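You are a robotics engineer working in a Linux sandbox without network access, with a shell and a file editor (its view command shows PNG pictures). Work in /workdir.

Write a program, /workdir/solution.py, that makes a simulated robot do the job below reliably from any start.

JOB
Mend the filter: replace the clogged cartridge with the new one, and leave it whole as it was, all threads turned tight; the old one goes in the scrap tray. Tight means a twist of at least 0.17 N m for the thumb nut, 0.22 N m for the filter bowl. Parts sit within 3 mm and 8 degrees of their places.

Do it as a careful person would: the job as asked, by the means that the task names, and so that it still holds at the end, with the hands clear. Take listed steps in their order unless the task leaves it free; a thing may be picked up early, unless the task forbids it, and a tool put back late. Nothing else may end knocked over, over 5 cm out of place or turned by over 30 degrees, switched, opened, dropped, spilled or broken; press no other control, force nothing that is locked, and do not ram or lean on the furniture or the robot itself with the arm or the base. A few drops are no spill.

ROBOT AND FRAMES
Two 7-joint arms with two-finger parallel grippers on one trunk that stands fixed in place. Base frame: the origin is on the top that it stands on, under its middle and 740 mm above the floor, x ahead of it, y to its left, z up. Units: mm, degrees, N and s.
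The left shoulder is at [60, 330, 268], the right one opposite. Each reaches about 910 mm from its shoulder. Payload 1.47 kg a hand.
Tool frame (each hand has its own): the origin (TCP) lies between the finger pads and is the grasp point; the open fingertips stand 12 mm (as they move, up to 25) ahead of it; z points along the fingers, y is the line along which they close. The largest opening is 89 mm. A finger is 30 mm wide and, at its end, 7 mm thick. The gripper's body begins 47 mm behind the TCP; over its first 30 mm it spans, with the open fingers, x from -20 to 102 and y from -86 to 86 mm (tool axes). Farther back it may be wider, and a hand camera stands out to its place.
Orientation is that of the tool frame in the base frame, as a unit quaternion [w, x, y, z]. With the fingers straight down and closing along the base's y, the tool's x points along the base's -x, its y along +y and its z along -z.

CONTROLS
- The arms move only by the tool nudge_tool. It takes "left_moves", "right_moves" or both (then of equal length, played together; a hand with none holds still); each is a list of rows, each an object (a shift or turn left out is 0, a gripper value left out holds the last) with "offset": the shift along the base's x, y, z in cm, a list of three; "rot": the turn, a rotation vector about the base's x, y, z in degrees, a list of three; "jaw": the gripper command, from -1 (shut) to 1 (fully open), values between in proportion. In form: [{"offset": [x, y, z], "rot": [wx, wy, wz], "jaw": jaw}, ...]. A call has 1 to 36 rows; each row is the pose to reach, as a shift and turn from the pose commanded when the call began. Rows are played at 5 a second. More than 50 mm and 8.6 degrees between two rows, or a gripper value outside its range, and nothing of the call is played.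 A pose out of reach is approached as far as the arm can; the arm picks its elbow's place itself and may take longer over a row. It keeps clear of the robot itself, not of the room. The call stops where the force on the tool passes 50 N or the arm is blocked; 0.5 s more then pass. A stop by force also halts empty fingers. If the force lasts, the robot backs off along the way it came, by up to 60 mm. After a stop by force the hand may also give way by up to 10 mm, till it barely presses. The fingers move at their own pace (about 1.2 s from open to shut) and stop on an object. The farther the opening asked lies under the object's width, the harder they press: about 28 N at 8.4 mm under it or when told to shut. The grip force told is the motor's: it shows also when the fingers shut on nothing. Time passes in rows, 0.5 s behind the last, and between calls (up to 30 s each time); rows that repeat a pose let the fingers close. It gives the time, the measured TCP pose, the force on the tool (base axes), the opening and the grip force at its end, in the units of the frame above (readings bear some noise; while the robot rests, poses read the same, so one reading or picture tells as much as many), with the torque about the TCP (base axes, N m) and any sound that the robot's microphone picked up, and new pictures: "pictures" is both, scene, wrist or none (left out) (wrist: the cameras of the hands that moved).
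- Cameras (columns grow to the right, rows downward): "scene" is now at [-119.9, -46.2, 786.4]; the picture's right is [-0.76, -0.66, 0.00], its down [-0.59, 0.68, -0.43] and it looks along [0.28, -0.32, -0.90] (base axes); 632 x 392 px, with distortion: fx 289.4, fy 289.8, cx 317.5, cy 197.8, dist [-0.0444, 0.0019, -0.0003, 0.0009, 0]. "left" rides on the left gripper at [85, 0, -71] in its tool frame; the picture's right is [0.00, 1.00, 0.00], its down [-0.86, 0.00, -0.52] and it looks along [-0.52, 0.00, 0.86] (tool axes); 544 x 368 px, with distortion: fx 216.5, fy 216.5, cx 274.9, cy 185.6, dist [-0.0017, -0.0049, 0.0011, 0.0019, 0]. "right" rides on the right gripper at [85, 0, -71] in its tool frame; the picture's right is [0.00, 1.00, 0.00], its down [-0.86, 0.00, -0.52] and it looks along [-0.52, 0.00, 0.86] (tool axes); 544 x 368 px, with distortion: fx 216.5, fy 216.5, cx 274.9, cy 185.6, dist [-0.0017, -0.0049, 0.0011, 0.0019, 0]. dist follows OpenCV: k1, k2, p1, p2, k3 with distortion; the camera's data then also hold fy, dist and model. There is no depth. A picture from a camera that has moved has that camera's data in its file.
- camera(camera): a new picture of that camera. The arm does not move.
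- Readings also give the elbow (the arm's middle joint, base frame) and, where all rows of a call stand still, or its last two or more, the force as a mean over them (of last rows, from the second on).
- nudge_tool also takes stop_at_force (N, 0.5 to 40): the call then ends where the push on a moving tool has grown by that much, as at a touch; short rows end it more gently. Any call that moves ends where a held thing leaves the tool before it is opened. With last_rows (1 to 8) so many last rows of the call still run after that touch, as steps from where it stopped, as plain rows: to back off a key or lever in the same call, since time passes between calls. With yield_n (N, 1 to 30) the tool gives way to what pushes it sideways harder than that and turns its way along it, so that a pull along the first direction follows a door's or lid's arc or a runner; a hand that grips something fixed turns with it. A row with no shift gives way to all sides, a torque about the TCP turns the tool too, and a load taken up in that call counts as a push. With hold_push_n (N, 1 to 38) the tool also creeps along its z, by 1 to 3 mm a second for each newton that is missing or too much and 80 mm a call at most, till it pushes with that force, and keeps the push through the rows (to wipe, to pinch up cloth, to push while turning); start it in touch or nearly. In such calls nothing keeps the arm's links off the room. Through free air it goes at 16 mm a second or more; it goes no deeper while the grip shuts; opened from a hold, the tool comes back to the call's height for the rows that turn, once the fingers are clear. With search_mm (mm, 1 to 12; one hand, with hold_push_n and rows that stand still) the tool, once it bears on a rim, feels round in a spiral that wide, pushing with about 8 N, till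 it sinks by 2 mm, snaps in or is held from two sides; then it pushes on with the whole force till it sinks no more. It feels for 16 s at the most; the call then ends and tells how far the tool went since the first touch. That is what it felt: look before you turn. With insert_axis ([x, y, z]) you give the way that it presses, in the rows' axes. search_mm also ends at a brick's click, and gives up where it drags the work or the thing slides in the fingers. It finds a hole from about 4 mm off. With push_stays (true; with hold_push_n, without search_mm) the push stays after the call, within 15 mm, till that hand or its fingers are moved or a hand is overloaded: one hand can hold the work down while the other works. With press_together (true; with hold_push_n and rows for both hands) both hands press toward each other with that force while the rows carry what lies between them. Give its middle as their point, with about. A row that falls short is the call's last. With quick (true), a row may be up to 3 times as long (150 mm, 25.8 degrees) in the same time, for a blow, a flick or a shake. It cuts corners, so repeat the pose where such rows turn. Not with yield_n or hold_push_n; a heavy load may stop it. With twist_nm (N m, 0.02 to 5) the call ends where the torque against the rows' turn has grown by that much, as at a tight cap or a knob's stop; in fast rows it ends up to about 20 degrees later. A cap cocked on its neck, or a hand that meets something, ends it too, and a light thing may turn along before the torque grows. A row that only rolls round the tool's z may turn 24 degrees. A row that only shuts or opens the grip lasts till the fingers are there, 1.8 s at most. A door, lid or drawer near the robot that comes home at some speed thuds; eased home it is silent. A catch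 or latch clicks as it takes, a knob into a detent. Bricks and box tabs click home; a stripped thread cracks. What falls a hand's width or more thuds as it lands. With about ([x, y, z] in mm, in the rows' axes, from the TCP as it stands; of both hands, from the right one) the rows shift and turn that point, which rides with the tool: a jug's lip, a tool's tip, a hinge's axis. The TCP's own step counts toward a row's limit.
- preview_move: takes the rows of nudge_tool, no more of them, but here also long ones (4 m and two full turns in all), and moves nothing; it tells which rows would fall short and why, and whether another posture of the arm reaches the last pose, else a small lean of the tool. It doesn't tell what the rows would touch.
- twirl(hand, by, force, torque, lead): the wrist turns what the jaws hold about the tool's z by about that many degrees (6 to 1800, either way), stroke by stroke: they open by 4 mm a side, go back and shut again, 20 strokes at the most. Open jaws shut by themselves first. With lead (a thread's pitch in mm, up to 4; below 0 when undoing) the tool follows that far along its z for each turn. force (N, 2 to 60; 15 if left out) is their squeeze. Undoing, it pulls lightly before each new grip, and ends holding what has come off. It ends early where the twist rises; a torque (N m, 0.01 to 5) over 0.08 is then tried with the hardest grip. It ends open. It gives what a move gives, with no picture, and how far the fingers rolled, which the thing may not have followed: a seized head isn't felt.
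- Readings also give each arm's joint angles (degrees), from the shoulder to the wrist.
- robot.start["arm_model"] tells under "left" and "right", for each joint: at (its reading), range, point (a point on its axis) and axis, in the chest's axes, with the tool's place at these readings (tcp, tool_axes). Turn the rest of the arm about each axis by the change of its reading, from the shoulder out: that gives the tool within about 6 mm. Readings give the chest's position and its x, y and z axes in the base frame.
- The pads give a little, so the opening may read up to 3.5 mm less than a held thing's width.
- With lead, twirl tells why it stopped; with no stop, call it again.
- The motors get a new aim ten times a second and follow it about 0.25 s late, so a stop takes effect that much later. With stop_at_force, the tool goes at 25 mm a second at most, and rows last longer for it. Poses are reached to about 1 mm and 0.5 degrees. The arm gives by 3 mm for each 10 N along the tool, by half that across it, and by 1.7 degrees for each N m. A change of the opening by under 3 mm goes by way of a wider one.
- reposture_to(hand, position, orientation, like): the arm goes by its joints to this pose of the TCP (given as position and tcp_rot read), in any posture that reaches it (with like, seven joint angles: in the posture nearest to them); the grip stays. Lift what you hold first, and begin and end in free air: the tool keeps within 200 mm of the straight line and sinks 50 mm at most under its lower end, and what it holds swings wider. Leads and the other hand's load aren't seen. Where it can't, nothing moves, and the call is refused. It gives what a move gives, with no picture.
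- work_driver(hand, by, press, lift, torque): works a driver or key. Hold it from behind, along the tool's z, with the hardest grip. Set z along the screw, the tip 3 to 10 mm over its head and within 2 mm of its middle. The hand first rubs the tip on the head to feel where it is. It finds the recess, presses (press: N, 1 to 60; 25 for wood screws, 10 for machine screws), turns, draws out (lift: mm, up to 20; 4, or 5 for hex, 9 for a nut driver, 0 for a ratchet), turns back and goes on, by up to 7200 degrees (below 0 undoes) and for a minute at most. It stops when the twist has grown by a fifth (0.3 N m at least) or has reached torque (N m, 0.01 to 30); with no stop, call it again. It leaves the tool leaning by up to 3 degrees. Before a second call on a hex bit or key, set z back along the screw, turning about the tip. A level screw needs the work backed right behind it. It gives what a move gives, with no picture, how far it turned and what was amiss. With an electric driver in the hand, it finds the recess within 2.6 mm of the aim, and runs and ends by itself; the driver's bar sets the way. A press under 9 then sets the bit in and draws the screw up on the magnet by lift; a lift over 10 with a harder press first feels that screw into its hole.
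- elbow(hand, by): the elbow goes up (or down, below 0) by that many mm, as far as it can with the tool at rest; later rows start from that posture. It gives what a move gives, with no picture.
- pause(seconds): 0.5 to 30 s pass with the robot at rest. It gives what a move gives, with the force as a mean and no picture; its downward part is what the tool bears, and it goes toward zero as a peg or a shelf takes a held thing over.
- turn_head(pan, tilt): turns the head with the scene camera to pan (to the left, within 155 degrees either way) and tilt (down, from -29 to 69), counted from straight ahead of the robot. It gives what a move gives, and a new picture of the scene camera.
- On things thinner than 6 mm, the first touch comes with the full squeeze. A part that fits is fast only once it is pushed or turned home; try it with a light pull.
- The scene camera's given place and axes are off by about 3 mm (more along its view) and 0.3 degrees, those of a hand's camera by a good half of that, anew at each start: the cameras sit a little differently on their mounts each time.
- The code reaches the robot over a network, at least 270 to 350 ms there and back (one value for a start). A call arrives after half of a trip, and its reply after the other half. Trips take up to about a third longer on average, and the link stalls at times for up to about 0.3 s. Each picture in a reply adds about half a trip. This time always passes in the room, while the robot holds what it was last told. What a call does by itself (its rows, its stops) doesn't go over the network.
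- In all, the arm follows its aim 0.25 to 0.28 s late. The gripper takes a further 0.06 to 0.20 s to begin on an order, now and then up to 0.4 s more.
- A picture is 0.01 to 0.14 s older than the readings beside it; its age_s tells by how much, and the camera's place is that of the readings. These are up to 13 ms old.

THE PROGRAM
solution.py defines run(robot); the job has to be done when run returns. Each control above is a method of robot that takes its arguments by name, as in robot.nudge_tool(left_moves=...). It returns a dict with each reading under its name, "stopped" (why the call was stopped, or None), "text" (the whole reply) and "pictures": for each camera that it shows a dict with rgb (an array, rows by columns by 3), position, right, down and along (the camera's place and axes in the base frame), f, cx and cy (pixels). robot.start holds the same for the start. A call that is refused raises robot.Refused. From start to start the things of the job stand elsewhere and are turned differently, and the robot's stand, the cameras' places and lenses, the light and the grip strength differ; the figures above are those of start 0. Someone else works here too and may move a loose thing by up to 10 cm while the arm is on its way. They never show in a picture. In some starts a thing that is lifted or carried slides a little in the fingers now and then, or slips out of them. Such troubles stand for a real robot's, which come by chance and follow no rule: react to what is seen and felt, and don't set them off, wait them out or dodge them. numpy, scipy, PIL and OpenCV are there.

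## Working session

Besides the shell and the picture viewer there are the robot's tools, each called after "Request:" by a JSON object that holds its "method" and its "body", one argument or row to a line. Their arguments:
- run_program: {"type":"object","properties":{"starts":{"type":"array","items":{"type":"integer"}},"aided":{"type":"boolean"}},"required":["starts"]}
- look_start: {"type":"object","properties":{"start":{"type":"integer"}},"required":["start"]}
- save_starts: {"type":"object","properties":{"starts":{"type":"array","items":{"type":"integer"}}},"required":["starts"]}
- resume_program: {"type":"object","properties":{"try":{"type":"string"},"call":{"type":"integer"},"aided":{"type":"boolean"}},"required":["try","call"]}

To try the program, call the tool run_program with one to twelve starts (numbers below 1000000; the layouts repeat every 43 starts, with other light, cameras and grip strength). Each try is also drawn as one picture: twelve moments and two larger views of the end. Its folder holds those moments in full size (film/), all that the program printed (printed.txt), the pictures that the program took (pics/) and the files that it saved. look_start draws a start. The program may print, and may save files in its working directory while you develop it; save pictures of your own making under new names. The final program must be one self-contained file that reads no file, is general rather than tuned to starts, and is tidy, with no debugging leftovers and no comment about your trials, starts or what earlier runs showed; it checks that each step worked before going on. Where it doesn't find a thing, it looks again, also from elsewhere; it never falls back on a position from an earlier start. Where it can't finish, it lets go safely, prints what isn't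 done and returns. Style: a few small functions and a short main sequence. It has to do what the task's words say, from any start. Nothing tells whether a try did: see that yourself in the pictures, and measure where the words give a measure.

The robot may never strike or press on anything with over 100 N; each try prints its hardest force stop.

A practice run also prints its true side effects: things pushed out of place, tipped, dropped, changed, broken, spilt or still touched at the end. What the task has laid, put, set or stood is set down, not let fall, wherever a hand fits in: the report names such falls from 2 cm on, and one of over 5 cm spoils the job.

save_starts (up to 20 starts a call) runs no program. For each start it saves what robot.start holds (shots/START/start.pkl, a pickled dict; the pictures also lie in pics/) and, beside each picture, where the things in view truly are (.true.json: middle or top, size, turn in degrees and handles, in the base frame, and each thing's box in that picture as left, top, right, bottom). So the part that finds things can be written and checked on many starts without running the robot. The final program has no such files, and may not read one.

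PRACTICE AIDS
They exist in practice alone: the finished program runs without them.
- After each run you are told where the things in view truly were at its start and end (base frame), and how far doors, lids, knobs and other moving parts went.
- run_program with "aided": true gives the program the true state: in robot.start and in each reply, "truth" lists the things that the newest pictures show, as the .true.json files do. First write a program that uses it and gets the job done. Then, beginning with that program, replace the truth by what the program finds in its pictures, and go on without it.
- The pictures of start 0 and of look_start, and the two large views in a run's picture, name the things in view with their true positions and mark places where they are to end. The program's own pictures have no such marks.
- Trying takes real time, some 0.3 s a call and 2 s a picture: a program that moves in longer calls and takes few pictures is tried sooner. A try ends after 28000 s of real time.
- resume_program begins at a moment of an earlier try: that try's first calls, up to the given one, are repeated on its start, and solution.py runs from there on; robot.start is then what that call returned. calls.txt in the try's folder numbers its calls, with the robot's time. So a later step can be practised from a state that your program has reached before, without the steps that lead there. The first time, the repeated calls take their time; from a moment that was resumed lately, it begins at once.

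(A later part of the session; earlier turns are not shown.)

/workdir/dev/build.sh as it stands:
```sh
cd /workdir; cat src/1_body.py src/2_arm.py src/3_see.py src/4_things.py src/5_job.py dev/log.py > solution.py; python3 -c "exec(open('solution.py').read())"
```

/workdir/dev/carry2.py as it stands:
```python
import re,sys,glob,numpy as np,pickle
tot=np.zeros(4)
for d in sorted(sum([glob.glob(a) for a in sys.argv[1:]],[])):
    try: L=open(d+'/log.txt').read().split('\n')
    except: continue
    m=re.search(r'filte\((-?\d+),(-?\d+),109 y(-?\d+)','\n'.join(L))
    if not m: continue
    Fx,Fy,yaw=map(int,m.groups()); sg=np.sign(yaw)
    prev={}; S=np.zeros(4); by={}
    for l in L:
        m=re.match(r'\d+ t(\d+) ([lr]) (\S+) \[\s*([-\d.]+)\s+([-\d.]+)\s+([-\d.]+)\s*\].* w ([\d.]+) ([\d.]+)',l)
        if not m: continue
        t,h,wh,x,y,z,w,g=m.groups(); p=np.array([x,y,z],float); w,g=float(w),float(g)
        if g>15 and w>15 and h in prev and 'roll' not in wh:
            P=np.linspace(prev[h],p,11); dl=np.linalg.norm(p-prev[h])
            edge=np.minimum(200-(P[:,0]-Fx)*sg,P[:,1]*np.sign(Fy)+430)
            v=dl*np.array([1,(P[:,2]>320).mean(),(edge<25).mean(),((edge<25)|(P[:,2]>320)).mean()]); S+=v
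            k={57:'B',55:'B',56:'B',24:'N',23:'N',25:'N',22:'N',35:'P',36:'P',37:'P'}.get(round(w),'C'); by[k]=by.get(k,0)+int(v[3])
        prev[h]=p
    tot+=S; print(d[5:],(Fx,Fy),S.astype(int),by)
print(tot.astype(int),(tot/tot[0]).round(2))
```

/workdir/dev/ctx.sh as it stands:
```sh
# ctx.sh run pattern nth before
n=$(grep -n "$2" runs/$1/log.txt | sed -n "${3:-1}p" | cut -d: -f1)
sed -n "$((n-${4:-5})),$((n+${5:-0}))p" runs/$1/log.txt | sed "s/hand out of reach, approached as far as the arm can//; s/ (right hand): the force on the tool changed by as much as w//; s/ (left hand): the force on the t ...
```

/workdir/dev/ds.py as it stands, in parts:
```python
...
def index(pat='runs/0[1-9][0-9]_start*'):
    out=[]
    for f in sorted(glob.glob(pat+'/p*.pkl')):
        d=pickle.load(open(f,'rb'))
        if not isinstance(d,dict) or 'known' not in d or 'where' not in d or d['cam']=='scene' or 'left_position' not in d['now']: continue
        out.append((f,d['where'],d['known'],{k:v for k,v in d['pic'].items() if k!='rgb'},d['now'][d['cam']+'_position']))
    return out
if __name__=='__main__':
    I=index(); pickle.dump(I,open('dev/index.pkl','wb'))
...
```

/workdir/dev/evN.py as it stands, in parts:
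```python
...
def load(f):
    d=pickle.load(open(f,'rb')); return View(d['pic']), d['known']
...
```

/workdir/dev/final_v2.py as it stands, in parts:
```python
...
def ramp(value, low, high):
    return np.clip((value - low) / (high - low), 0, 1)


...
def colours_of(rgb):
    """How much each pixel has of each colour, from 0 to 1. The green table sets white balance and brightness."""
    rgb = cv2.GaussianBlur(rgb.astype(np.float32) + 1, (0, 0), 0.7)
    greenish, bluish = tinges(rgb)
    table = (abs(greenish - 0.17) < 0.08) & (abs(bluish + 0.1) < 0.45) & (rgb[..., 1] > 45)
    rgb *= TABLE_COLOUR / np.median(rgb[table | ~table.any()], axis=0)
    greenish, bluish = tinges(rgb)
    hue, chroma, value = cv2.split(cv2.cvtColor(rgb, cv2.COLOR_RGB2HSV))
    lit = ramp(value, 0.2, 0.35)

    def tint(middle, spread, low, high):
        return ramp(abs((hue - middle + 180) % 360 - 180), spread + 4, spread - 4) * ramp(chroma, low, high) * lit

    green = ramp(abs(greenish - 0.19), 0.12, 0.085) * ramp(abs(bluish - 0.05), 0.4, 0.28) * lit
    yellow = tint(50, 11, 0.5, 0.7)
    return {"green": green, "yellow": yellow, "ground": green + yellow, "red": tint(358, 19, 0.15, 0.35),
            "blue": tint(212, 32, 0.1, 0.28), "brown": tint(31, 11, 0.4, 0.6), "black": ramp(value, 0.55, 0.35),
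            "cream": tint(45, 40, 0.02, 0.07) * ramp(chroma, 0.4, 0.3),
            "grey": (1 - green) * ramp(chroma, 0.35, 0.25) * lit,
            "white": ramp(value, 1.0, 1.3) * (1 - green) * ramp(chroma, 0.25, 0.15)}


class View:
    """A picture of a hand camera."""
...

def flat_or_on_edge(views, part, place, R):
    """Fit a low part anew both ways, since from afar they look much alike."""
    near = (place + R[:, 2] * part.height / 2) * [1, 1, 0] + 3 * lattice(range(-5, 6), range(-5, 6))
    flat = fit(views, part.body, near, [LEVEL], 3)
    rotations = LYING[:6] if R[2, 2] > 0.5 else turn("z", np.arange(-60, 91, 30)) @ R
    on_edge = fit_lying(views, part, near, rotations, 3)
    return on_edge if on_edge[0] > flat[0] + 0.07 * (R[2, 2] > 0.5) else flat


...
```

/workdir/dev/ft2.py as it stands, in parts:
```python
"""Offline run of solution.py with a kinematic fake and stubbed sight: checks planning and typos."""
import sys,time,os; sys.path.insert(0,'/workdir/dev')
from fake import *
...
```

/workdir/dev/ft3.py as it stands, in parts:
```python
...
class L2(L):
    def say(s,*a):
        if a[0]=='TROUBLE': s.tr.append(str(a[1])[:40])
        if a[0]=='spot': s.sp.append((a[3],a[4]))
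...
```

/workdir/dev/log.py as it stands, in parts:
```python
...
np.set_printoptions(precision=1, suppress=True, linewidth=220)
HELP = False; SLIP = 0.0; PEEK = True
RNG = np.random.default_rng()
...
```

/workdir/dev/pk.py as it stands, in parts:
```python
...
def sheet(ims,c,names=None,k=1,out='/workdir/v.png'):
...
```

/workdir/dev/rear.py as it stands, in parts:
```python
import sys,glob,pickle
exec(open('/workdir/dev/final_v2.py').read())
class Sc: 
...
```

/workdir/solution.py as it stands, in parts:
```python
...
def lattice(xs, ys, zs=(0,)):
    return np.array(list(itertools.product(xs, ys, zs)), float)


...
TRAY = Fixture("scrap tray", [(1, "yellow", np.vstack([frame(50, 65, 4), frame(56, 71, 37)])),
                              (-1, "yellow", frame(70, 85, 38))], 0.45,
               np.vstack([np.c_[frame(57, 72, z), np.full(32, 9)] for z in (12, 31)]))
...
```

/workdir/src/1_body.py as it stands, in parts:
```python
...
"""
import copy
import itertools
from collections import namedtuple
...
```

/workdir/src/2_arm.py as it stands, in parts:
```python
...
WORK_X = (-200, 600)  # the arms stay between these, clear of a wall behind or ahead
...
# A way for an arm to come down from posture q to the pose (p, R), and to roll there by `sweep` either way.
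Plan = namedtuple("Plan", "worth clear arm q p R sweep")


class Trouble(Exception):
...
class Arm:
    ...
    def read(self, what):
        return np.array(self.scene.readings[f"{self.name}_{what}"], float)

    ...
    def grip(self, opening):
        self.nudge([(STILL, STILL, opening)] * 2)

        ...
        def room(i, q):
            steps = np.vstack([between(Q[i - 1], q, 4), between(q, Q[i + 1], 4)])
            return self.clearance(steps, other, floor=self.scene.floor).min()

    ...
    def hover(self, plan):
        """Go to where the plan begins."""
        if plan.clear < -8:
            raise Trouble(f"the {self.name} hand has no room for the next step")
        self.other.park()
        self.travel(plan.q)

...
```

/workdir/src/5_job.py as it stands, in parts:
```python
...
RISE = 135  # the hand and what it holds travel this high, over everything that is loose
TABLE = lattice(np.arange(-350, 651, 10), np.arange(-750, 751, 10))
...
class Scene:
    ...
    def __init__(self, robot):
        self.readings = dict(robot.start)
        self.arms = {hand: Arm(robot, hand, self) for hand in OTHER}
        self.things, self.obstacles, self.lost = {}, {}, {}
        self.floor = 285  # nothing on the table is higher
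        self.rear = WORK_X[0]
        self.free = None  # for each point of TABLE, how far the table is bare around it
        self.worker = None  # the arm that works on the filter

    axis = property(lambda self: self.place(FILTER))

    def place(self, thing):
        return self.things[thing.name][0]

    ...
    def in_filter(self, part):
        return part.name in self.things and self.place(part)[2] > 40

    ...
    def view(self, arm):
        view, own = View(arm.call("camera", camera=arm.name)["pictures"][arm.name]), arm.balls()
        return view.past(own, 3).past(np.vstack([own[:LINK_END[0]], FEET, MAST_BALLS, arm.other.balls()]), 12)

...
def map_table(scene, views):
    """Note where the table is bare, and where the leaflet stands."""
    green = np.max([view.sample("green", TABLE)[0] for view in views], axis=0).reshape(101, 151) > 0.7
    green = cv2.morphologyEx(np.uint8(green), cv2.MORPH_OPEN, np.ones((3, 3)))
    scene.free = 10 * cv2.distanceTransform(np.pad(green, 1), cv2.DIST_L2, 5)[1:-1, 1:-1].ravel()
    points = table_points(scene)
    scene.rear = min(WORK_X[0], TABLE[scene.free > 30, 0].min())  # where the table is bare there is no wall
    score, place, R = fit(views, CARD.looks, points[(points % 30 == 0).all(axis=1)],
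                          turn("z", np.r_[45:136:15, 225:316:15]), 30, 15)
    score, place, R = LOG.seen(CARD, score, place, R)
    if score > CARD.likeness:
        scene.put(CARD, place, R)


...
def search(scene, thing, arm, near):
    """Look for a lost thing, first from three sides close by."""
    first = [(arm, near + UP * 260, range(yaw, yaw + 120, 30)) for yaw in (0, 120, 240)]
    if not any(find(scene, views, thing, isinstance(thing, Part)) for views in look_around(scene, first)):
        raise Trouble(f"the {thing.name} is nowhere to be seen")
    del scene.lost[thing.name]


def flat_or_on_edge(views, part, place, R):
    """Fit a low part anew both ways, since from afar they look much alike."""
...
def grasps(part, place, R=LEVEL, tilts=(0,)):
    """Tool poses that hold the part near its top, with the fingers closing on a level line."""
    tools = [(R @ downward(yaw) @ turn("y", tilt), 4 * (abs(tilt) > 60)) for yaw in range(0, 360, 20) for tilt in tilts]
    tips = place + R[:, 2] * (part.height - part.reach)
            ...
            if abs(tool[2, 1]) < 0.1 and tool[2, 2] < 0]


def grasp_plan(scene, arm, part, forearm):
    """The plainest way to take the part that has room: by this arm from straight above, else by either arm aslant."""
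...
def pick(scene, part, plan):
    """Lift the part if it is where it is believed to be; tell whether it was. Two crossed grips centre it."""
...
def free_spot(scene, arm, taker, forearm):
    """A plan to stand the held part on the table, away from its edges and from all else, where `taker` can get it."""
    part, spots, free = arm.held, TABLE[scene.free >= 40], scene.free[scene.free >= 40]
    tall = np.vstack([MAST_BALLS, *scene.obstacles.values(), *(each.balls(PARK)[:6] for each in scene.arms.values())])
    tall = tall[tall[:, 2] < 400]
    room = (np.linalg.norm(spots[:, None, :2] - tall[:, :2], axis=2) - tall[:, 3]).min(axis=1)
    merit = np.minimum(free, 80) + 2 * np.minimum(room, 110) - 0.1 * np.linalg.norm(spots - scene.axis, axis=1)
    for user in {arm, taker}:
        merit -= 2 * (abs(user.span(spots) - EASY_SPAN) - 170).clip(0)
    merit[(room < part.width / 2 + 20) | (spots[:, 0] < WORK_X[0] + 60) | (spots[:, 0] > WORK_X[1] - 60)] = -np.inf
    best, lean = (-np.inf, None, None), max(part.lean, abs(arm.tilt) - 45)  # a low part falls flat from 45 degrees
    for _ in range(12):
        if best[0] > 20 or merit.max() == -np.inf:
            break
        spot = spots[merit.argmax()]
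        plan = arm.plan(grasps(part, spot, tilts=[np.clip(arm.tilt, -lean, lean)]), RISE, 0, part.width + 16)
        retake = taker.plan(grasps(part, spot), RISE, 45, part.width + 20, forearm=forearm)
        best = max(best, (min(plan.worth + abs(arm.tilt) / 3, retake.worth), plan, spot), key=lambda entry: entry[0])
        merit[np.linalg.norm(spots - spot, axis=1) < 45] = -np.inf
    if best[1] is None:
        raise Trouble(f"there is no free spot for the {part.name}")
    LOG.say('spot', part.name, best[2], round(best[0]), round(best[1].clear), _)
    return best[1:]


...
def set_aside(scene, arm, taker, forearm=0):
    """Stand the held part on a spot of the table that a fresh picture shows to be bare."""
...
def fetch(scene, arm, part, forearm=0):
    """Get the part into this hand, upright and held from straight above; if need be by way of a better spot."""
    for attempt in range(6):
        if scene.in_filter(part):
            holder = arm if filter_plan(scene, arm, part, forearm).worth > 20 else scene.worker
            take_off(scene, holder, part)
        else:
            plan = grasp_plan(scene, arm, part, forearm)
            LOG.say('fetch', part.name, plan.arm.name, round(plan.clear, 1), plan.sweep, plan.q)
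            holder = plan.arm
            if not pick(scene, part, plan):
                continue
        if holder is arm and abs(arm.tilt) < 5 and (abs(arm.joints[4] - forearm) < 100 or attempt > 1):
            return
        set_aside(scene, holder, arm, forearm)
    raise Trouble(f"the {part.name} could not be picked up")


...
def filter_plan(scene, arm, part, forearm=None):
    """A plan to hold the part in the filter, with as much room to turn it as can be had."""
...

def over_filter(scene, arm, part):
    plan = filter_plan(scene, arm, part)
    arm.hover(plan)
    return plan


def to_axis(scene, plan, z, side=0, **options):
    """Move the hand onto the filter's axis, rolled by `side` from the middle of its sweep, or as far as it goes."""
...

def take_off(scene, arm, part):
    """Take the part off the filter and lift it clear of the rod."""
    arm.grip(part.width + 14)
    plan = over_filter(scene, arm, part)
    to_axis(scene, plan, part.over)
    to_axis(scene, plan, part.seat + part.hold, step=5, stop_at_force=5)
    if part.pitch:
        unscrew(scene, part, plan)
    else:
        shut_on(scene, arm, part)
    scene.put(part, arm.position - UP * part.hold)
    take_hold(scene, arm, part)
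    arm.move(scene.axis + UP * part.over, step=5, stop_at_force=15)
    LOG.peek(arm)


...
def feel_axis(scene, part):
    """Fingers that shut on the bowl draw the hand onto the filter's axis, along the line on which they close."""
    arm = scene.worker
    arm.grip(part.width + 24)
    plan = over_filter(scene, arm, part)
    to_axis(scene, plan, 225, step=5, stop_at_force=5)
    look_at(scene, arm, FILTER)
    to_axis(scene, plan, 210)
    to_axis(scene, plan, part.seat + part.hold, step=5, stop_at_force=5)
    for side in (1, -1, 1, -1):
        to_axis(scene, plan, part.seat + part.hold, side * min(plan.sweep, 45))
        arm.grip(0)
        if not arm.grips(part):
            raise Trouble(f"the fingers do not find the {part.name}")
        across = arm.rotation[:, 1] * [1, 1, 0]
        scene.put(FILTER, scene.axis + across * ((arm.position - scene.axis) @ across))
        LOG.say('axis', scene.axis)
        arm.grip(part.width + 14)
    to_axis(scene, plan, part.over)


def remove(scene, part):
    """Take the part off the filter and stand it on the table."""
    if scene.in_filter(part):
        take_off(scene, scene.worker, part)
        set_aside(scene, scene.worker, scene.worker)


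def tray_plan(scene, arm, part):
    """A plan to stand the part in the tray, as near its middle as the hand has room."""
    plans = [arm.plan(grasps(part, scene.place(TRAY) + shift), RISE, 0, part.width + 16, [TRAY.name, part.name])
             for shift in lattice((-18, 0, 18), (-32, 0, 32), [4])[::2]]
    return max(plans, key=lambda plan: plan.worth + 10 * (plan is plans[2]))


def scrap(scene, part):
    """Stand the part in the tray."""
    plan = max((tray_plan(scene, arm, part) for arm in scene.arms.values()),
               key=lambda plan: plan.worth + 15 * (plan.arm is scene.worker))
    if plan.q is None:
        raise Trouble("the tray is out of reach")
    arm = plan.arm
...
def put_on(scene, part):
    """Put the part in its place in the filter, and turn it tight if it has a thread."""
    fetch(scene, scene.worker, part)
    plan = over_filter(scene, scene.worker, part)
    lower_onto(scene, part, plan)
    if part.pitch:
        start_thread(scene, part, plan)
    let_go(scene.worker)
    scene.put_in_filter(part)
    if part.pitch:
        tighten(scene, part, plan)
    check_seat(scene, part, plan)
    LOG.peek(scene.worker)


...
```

```bash
cd /workdir; python3 - <<'E'
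p='src/5_job.py'; s=open(p).read()
def rep(a,b,n=1):
    global s
    assert s.count(a)==n,(a,s.count(a))
    s=s.replace(a,b)
rep('''    scene.rear = min(WORK_X[0], TABLE[scene.free > 30, 0].min())  # where the table is bare there is no wall
''','')
rep('''    del scene.lost[thing.name]
''','''    del scene.lost[thing.name]
    if scene.place(thing)[0] < scene.rear + 100:  # where the table is bare there is no wall
        scene.rear = min(scene.rear, TABLE[scene.free > 30, 0].min())
''')
rep('''        self.worker = None  # the arm that works on the filter
''','''        self.worker = None  # the arm that works on the filter
        self.attempt = 0  # how often the present step has gone wrong
''')
rep('''            holder = arm if filter_plan(scene, arm, part, forearm).worth > 20 else scene.worker
            take_off(scene, holder, part)
        else:
            plan = grasp_plan(scene, arm, part, forearm)
            LOG.say('fetch', part.name, plan.arm.name, round(plan.clear, 1), plan.sweep, plan.q)
            holder = plan.arm
            if not pick(scene, part, plan):
                continue
        if holder is arm and abs(arm.tilt) < 5 and (abs(arm.joints[4] - forearm) < 100 or attempt > 1):
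            return
        set_aside(scene, holder, arm, forearm)
''','''            plan = filter_plan(scene, arm, part, forearm)
            if plan.worth < EASY or scene.attempt > 1:
                plan = filter_plan(scene, scene.worker, part)
            take_off(scene, part, plan)
        else:
            plan = grasp_plan(scene, arm, part, forearm)
            LOG.say('fetch', part.name, plan.arm.name, round(plan.clear, 1), plan.sweep, plan.q)
            if not pick(scene, part, plan):
                continue
        if plan.arm is arm and abs(arm.tilt) < 5 and (abs(arm.joints[4] - forearm) < 100 or attempt > 1):
            return
        set_aside(scene, plan.arm, arm, forearm)
''')
rep('''def over_filter(scene, arm, part):
    plan = filter_plan(scene, arm, part)
    arm.hover(plan)
    return plan


''','')
rep('''def take_off(scene, arm, part):
    """Take the part off the filter and lift it clear of the rod."""
    arm.grip(part.width + 14)
    plan = over_filter(scene, arm, part)
''','''def take_off(scene, part, plan):
    """Take the part off the filter and lift it clear of the rod."""
    arm = plan.arm
    arm.grip(part.width + 14)
    arm.hover(plan)
''')
rep('''    arm = scene.worker
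    arm.grip(part.width + 24)
    plan = over_filter(scene, arm, part)
''','''    arm, plan = scene.worker, filter_plan(scene, scene.worker, part)
    arm.grip(part.width + 24)
    arm.hover(plan)
''')
rep("        take_off(scene, scene.worker, part)\n","        take_off(scene, part, filter_plan(scene, scene.worker, part))\n")
rep('''    plan = over_filter(scene, scene.worker, part)
    lower_onto''','''    plan = filter_plan(scene, scene.worker, part)
    scene.worker.hover(plan)
    lower_onto''')
rep('''def tray_plan(scene, arm, part):
    """A plan to stand the part in the tray, as near its middle as the hand has room."""
    plans = [arm.plan(grasps(part, scene.place(TRAY) + shift), RISE, 0, part.width + 16, [TRAY.name, part.name])
             for shift in lattice((-18, 0, 18), (-32, 0, 32), [4])[::2]]
    return max(plans, key=lambda plan: plan.worth + 10 * (plan is plans[2]))


def scrap(scene, part):
    """Stand the part in the tray."""
    plan = max((tray_plan(scene, arm, part) for arm in scene.arms.values()),
               key=lambda plan: plan.worth + 15 * (plan.arm is scene.worker))
    if plan.q is None:
''','''def tray_plan(scene, arm, part, forearm=None):
    """A plan to stand the part in the tray, as near its middle as the hand has room."""
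    places, but = scene.place(TRAY) + lattice((-18, 0, 18), (-32, 0, 32), [4])[::2], [TRAY.name, part.name]
    plans = [arm.plan(grasps(part, place), RISE, 0, part.width + 16, but, forearm) for place in places]
    return max(plans, key=lambda plan: plan.worth + 10 * (plan is plans[2]))


def scrap_plan(scene, part):
    """The plan at the tray of an arm that can also take the part off the filter with ease, or else the best one."""
    plans = []
    for forearm, arm in itertools.product((0, 140, -140), (scene.worker, scene.worker.other)):
        plan = tray_plan(scene, arm, part, forearm)
        plans.append(plan)
        if plan.worth > EASY and abs(plan.q[4] - forearm) < 60 and scene.in_filter(part):
            off = filter_plan(scene, arm, part, plan.q[4])
            if off.worth > EASY and abs(off.q[4] - plan.q[4]) < 70:
                return plan
    return max(plans[:2], key=lambda plan: plan.worth + 15 * (plan.arm is scene.worker))


def scrap(scene, part):
    """Stand the part in the tray."""
    plan = scrap_plan(scene, part)
    if plan.q is None:
''')
rep('''    for attempt in range(6):
        try:
            if attempt:
''','''    for scene.attempt in range(6):
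        try:
            if scene.attempt:
''')
rep("best[0] > 20 or","best[0] > EASY or")
open(p,'w').write(s)
p='src/2_arm.py'; s=open(p).read()
rep('''Plan = namedtuple("Plan", "worth clear arm q p R sweep")
''','''Plan = namedtuple("Plan", "worth clear arm q p R sweep")
EASY = 20  # the worth of a plan with room to spare and a plain posture
''')
open(p,'w').write(s)
E
sh dev/build.sh; cp solution.py /tmp/v4.py; cp dev/final_v2.py solution.py;  export OMP_NUM_THREADS=1; (V=1 python3 dev/ft3.py /tmp/v4.py 0 3 5 12 > /tmp/c1.txt 2>&1 & V=1 python3 dev/ft3.py /tmp/v4.py 10 25 15 14 > /tmp/c2.txt 2>&1; wait); cat /tmp/c1.txt /tmp/c2.txt | grep "clogged\|len\|Error" | sed 's/, /,/g'
```

```text
right clogged cartridge [[0,-169,258],[50,-158,254],[98,-166,206],[143,-189,205],[189,-232,206],[200,-249,206],[224,-304,205],[225,-353,207],[208,-401,205],[179,-444,206],[95,-494,206],[49,-496,205],[0,-500,195]] [0,2,2,3,1,2,3,2,3,3,2,1] [-44,-40,-40,149,153,-66,-6]
0 len 3160 n 8 high [] hi/edge [63,251,118]   cpu 122
left clogged cartridge [[99,169,258],[137,183,253],[169,205,224],[198,234,242],[206,280,211],[212,310,206],[216,337,206],[208,371,206],[198,411,206],[175,446,206],[131,473,205]] [0,1,0,3,4,2,4,2,0,3,0] [-17,-39,-37,150,155,-65,-97]
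3 len 3241 n 9 high ['n422'] hi/edge [563,0,103]   cpu 129
right clogged cartridge [[350,-220,258],[356,-385,207],[350,-550,195]] [7,0] [27,-36,-57,139,-33,66,10]
5 len 2406 n 8 high [] hi/edge [0,0,48]   cpu 79
left clogged cartridge [[150,-219,258],[227,-80,208],[257,31,200],[270,70,191]] [0,3,0] [48,-24,3,147,1,57,90]
right clogged cartridge [[269,70,190],[311,24,205],[370,-59,207],[384,-86,206],[402,-175,207],[404,-201,206],[396,-268,205],[385,-324,206],[353,-366,206],[330,-421,206],[295,-473,206],[245,-511,205],[190,-531,207],[150,-550,195]] [3,4,3,6,6,7,8,7,3,4,6,6,0] [-56,-49,-10,161,-8,68,-40]
12 len 2728 n 9 high [] hi/edge [0,486,97]   cpu 79
TOTAL len 11537 n 34 high 1 mean h 264.0
right clogged cartridge [[99,-169,258],[137,-183,253],[162,-207,209],[186,-241,207],[219,-321,205],[221,-356,206],[204,-391,206],[192,-419,206],[168,-462,206],[135,-488,205],[100,-500,195]] [0,2,5,4,4,5,4,1,1,0] [-21,-37,-35,149,157,-64,-100]
10 len 2286 n 9 high [] hi/edge [0,0,84]   cpu 69
right clogged cartridge [[49,-170,258],[93,-172,254],[137,-192,207],[164,-220,207],[194,-255,206],[214,-297,206],[217,-335,204],[196,-411,206],[169,-445,206],[135,-469,206],[95,-490,206],[50,-500,195]] [0,2,5,5,3,3,1,2,2,3,0] [-31,-41,-38,151,154,-66,-90]
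25 len 2266 n 8 high [] hi/edge [0,120,68]   cpu 64
left clogged cartridge [[149,-180,258],[168,-43,207],[163,69,206],[168,118,195]] [4,4,1] [61,-48,2,161,1,67,102]
15 len 3445 n 9 high ['n414','n435'] hi/edge [667,0,70]   cpu 99
right clogged cartridge [[150,219,258],[169,169,206],[168,172,207],[182,166,207],[200,150,207],[212,136,204],[206,120,206],[206,96,206],[214,79,206],[230,70,191]] [12,15,14,14,13,13,9,6,2,0] [-28,27,102,127,-30,63,-10]
left clogged cartridge [[230,69,190],[288,142,222],[323,204,246],[317,274,208],[302,343,203],[254,466,207],[205,513,206],[150,550,195]] [0,1,3,5,5,3,0] [-71,-48,3,161,2,67,-10]
14 len 2923 n 10 high [] hi/edge [92,0,106]   cpu 126
TOTAL len 10922 n 36 high 2 mean h 273.0
```

```bash
cd /workdir; python3 - <<'E'
p='src/5_job.py'; s=open(p).read()
a='''                arm.hover(plan)
                views.append(scene.view(arm))
'''
assert a in s
s=s.replace(a,'''                with contextlib.suppress(Trouble):  # a picture from part of the way is of use too
                    arm.hover(plan)
                views.append(scene.view(arm))
''')
open(p,'w').write(s)
p='src/1_body.py'; s=open(p).read()
s=s.replace("import copy\n","import contextlib\nimport copy\n")
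open(p,'w').write(s)
E
sh dev/build.sh; sed -i 's/PEEK = True/PEEK = False/' solution.py
```

```text
(no output)
```

Request:
{"method": "run_program", "body": {
  "starts": [263,79,129,46,96,68,58,55,100,67,44,104],
  "aided": true
}}

```text
start 263: the program ran to its end; ended at 1231 s after 499 calls; force stops 0; side effects: none; picture: runs/042_start263/film.png
truly, at the start (base frame, mm): new cartridge middle [416.0, -52.0, 35.0], turned 163.0 degrees; seal plate middle [350.0, -220.0, 137.0], turned 90.0 degrees; thumb nut middle [350.0, -220.0, 149.0], turned 90.0 degrees; filter bowl middle [350.0, -220.0, 109.0], turned 90.0 degrees; clogged cartridge middle [350.0, -220.0, 97.0], turned 90.0 degrees; scrap tray top [350.0, -550.0, 4.0], turned 90.0 degrees; leaflet middle [186.0, -9.0, 133.0], turned 88.0 degrees; scrap tray middle [350.0, -550.0, 20.0], turned 90.0 degrees
truly, at the end (base frame, mm): new cartridge middle [350.0, -220.0, 97.0], turned 137.0 degrees; seal plate middle [350.0, -221.0, 137.0], turned 69.0 degrees; thumb nut middle [350.0, -220.0, 149.0], turned -105.0 degrees; filter bowl middle [350.0, -220.0, 109.0], turned -91.0 degrees; clogged cartridge middle [350.0, -549.0, 39.0], turned 46.0 degrees; scrap tray top [350.0, -550.0, 4.0], turned 90.0 degrees
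The filter is mended.

start 79: the program ran to its end; ended at 1597 s after 660 calls; force stops 0; side effects: none; picture: runs/042_start79/film.png
truly, at the start (base frame, mm): new cartridge middle [98.0, -61.0, 35.0], turned -38.0 degrees; seal plate middle [100.0, 170.0, 137.0], turned -90.0 degrees; thumb nut middle [100.0, 170.0, 149.0], turned -90.0 degrees; filter bowl middle [100.0, 170.0, 109.0], turned -90.0 degrees; clogged cartridge middle [100.0, 170.0, 97.0], turned -90.0 degrees; scrap tray top [100.0, 500.0, 4.0], turned -90.0 degrees; leaflet middle [310.0, -27.0, 133.0], turned -75.0 degrees
truly, at the end (base frame, mm): new cartridge middle [100.0, 170.0, 97.0], turned 89.0 degrees; seal plate middle [100.0, 169.0, 137.0], turned -35.0 degrees; thumb nut middle [100.0, 170.0, 149.0], turned -159.0 degrees; filter bowl middle [100.0, 170.0, 109.0], turned 38.0 degrees; clogged cartridge middle [101.0, 501.0, 39.0], turned 51.0 degrees; scrap tray top [100.0, 500.0, 4.0], turned -90.0 degrees
The filter is mended.

start 129: the program ran to its end; ended at 1796 s after 716 calls; force stops 0; side effects: none; picture: runs/042_start129/film.png
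truly, at the start (base frame, mm): new cartridge middle [109.0, 79.0, 35.0], turned 99.0 degrees; seal plate middle [0.0, -170.0, 137.0], turned 90.0 degrees; thumb nut middle [0.0, -170.0, 149.0], turned 90.0 degrees; filter bowl middle [0.0, -170.0, 109.0], turned 90.0 degrees; clogged cartridge middle [0.0, -170.0, 97.0], turned 90.0 degrees; scrap tray top [0.0, -500.0, 4.0], turned 90.0 degrees
truly, at the end (base frame, mm): new cartridge middle [0.0, -170.0, 97.0], turned -3.0 degrees; seal plate middle [0.0, -169.0, 138.0], turned 3.0 degrees; thumb nut middle [-70.0, -140.0, 7.0], turned 139.0 degrees; filter bowl middle [140.0, -140.0, 59.0], turned -115.0 degrees; clogged cartridge middle [-3.0, -496.0, 39.0], turned -134.0 degrees; scrap tray top [0.0, -500.0, 4.0], turned 90.0 degrees
Not done: put on: thumb nut; put on: filter bowl

start 46: the program ran to its end; ended at 1498 s after 601 calls; force stops 0; side effects: none; picture: runs/042_start46/film.png
truly, at the start (base frame, mm): new cartridge middle [121.0, 7.0, 35.0], turned -127.0 degrees; seal plate middle [100.0, 170.0, 137.0], turned -90.0 degrees; thumb nut middle [100.0, 170.0, 149.0], turned -90.0 degrees; filter bowl middle [100.0, 170.0, 109.0], turned -90.0 degrees; clogged cartridge middle [100.0, 170.0, 97.0], turned -90.0 degrees; leaflet middle [360.0, -172.0, 133.0], turned -81.0 degrees; scrap tray middle [100.0, 500.0, 20.0], turned -90.0 degrees
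truly, at the end (base frame, mm): new cartridge middle [100.0, 170.0, 97.0], turned -59.0 degrees; seal plate middle [101.0, 170.0, 137.0], turned 74.0 degrees; thumb nut middle [100.0, 170.0, 149.0], turned -154.0 degrees; filter bowl middle [100.0, 170.0, 109.0], turned 17.0 degrees; clogged cartridge middle [103.0, 499.0, 39.0], turned 50.0 degrees
The filter is mended.

start 96: the program ran to its end; ended at 1375 s after 551 calls; force stops 0; side effects: none; picture: runs/042_start96/film.png
truly, at the start (base frame, mm): new cartridge middle [174.0, -267.0, 35.0], turned 126.0 degrees; seal plate middle [100.0, -170.0, 137.0], turned 90.0 degrees; thumb nut middle [100.0, -170.0, 149.0], turned 90.0 degrees; filter bowl middle [100.0, -170.0, 109.0], turned 90.0 degrees; clogged cartridge middle [100.0, -170.0, 97.0], turned 90.0 degrees
truly, at the end (base frame, mm): new cartridge middle [100.0, -171.0, 97.0], turned 143.0 degrees; seal plate middle [100.0, -171.0, 137.0], turned 106.0 degrees; thumb nut middle [100.0, -170.0, 149.0], turned -135.0 degrees; filter bowl middle [100.0, -170.0, 109.0], turned -106.0 degrees; clogged cartridge middle [100.0, -501.0, 39.0], turned -70.0 degrees; scrap tray top [100.0, -500.0, 4.0], turned 90.0 degrees
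The filter is mended.

start 68: the program ran to its end; ended at 1245 s after 531 calls; force stops 0; side effects: none; picture: runs/042_start68/film.png
truly, at the start (base frame, mm): new cartridge middle [140.0, -151.0, 35.0], turned -127.0 degrees; seal plate middle [50.0, -170.0, 137.0], turned 90.0 degrees; thumb nut middle [50.0, -170.0, 149.0], turned 90.0 degrees; filter bowl middle [50.0, -170.0, 109.0], turned 90.0 degrees; clogged cartridge middle [50.0, -170.0, 97.0], turned 90.0 degrees
truly, at the end (base frame, mm): new cartridge middle [50.0, -170.0, 97.0], turned -133.0 degrees; seal plate middle [51.0, -170.0, 137.0], turned 66.0 degrees; thumb nut middle [50.0, -170.0, 149.0], turned 90.0 degrees; filter bowl middle [50.0, -170.0, 109.0], turned -151.0 degrees; clogged cartridge middle [51.0, -497.0, 39.0], turned -90.0 degrees; scrap tray top [50.0, -500.0, 4.0], turned 90.0 degrees
The filter is mended.

start 58: the program ran to its end; ended at 1475 s after 600 calls; force stops 0; side effects: none; picture: runs/042_start58/film.png
truly, at the start (base frame, mm): new cartridge middle [224.0, -450.0, 35.0], turned -77.0 degrees; seal plate middle [150.0, -180.0, 137.0], turned -90.0 degrees; thumb nut middle [150.0, -180.0, 149.0], turned -90.0 degrees; filter bowl middle [150.0, -180.0, 109.0], turned -90.0 degrees; clogged cartridge middle [150.0, -180.0, 97.0], turned -90.0 degrees; scrap tray top [150.0, 150.0, 4.0], turned -90.0 degrees; leaflet middle [399.0, -390.0, 133.0], turned -79.0 degrees; scrap tray middle [150.0, 150.0, 20.0], turned -90.0 degrees
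truly, at the end (base frame, mm): new cartridge middle [150.0, -180.0, 97.0], turned -59.0 degrees; seal plate middle [149.0, -180.0, 137.0], turned -48.0 degrees; thumb nut middle [150.0, -180.0, 149.0], turned 36.0 degrees; filter bowl middle [150.0, -180.0, 109.0], turned 67.0 degrees; clogged cartridge middle [166.0, 121.0, 39.0], turned -69.0 degrees; scrap tray top [150.0, 150.0, 4.0], turned -90.0 degrees
The filter is mended.

start 55: the program ran to its end; ended at 1522 s after 661 calls; force stops 0; side effects: none; picture: runs/042_start55/film.png
truly, at the start (base frame, mm): new cartridge middle [207.0, -50.0, 35.0], turned -54.0 degrees; seal plate middle [150.0, -220.0, 137.0], turned 90.0 degrees; thumb nut middle [150.0, -220.0, 149.0], turned 90.0 degrees; filter bowl middle [150.0, -220.0, 109.0], turned 90.0 degrees; clogged cartridge middle [150.0, -220.0, 97.0], turned 90.0 degrees; scrap tray top [150.0, -550.0, 4.0], turned 90.0 degrees; scrap tray middle [150.0, -550.0, 20.0], turned 90.0 degrees
truly, at the end (base frame, mm): new cartridge middle [150.0, -221.0, 97.0], turned -157.0 degrees; seal plate middle [149.0, -220.0, 137.0], turned -108.0 degrees; thumb nut middle [150.0, -220.0, 149.0], turned 2.0 degrees; filter bowl middle [150.0, -220.0, 109.0], turned 156.0 degrees; clogged cartridge middle [149.0, -549.0, 39.0], turned 4.0 degrees; scrap tray top [150.0, -550.0, 4.0], turned 90.0 degrees
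The filter is mended.

start 100: the program ran to its end; ended at 1546 s after 656 calls; force stops 0; side effects: none; picture: runs/042_start100/film.png
truly, at the start (base frame, mm): new cartridge middle [127.0, -7.0, 35.0], turned 57.0 degrees; seal plate middle [150.0, 220.0, 137.0], turned -90.0 degrees; thumb nut middle [150.0, 220.0, 149.0], turned -90.0 degrees; filter bowl middle [150.0, 220.0, 109.0], turned -90.0 degrees; clogged cartridge middle [150.0, 220.0, 97.0], turned -90.0 degrees; scrap tray top [150.0, 550.0, 4.0], turned -90.0 degrees; leaflet middle [416.0, -133.0, 133.0], turned -96.0 degrees; scrap tray middle [150.0, 550.0, 20.0], turned -90.0 degrees
truly, at the end (base frame, mm): new cartridge middle [150.0, 220.0, 97.0], turned -23.0 degrees; seal plate middle [149.0, 220.0, 137.0], turned -174.0 degrees; thumb nut middle [150.0, 220.0, 149.0], turned 127.0 degrees; filter bowl middle [150.0, 220.0, 109.0], turned -149.0 degrees; clogged cartridge middle [150.0, 553.0, 39.0], turned 23.0 degrees
The filter is mended.

start 67: the program ran to its end; ended at 1262 s after 524 calls; force stops 0; side effects: none; picture: runs/042_start67/film.png
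truly, at the start (base frame, mm): new cartridge middle [126.0, 69.0, 35.0], turned -173.0 degrees; seal plate middle [200.0, -220.0, 137.0], turned 90.0 degrees; thumb nut middle [200.0, -220.0, 149.0], turned 90.0 degrees; filter bowl middle [200.0, -220.0, 109.0], turned 90.0 degrees; clogged cartridge middle [200.0, -220.0, 97.0], turned 90.0 degrees; scrap tray top [200.0, -550.0, 4.0], turned 90.0 degrees
truly, at the end (base frame, mm): new cartridge middle [200.0, -220.0, 97.0], turned 166.0 degrees; seal plate middle [201.0, -220.0, 137.0], turned 15.0 degrees; thumb nut middle [200.0, -220.0, 149.0], turned -42.0 degrees; filter bowl middle [200.0, -220.0, 109.0], turned -120.0 degrees; clogged cartridge middle [202.0, -552.0, 39.0], turned -29.0 degrees; scrap tray top [200.0, -550.0, 4.0], turned 90.0 degrees
The filter is mended.

start 44: the program ran to its end; ended at 1275 s after 524 calls; force stops 0; side effects: none; picture: runs/042_start44/film.png
truly, at the start (base frame, mm): new cartridge middle [235.0, 207.0, 35.0], turned 140.0 degrees; seal plate middle [150.0, 180.0, 137.0], turned 90.0 degrees; thumb nut middle [150.0, 180.0, 149.0], turned 90.0 degrees; filter bowl middle [150.0, 180.0, 109.0], turned 90.0 degrees; clogged cartridge middle [150.0, 180.0, 97.0], turned 90.0 degrees; scrap tray top [150.0, -150.0, 4.0], turned 90.0 degrees; scrap tray middle [150.0, -150.0, 20.0], turned 90.0 degrees
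truly, at the end (base frame, mm): new cartridge middle [150.0, 180.0, 97.0], turned 135.0 degrees; seal plate middle [150.0, 179.0, 137.0], turned 55.0 degrees; thumb nut middle [150.0, 180.0, 149.0], turned 60.0 degrees; filter bowl middle [150.0, 180.0, 109.0], turned -131.0 degrees; clogged cartridge middle [165.0, -116.0, 39.0], turned 70.0 degrees; scrap tray top [150.0, -150.0, 4.0], turned 90.0 degrees
The filter is mended.

start 104: the program ran to its end; ended at 1481 s after 613 calls; force stops 0; side effects: none; picture: runs/042_start104/film.png
truly, at the start (base frame, mm): seal plate middle [100.0, 170.0, 137.0], turned -90.0 degrees; thumb nut middle [100.0, 170.0, 149.0], turned -90.0 degrees; filter bowl middle [100.0, 170.0, 109.0], turned -90.0 degrees; clogged cartridge middle [100.0, 170.0, 97.0], turned -90.0 degrees; leaflet middle [392.0, -46.0, 133.0], turned -76.0 degrees
truly, at the end (base frame, mm): new cartridge middle [100.0, 170.0, 97.0], turned 71.0 degrees; seal plate middle [100.0, 170.0, 137.0], turned -155.0 degrees; thumb nut middle [100.0, 170.0, 149.0], turned -157.0 degrees; filter bowl middle [100.0, 170.0, 109.0], turned 53.0 degrees; clogged cartridge middle [99.0, 501.0, 39.0], turned 50.0 degrees
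The filter is mended.
```

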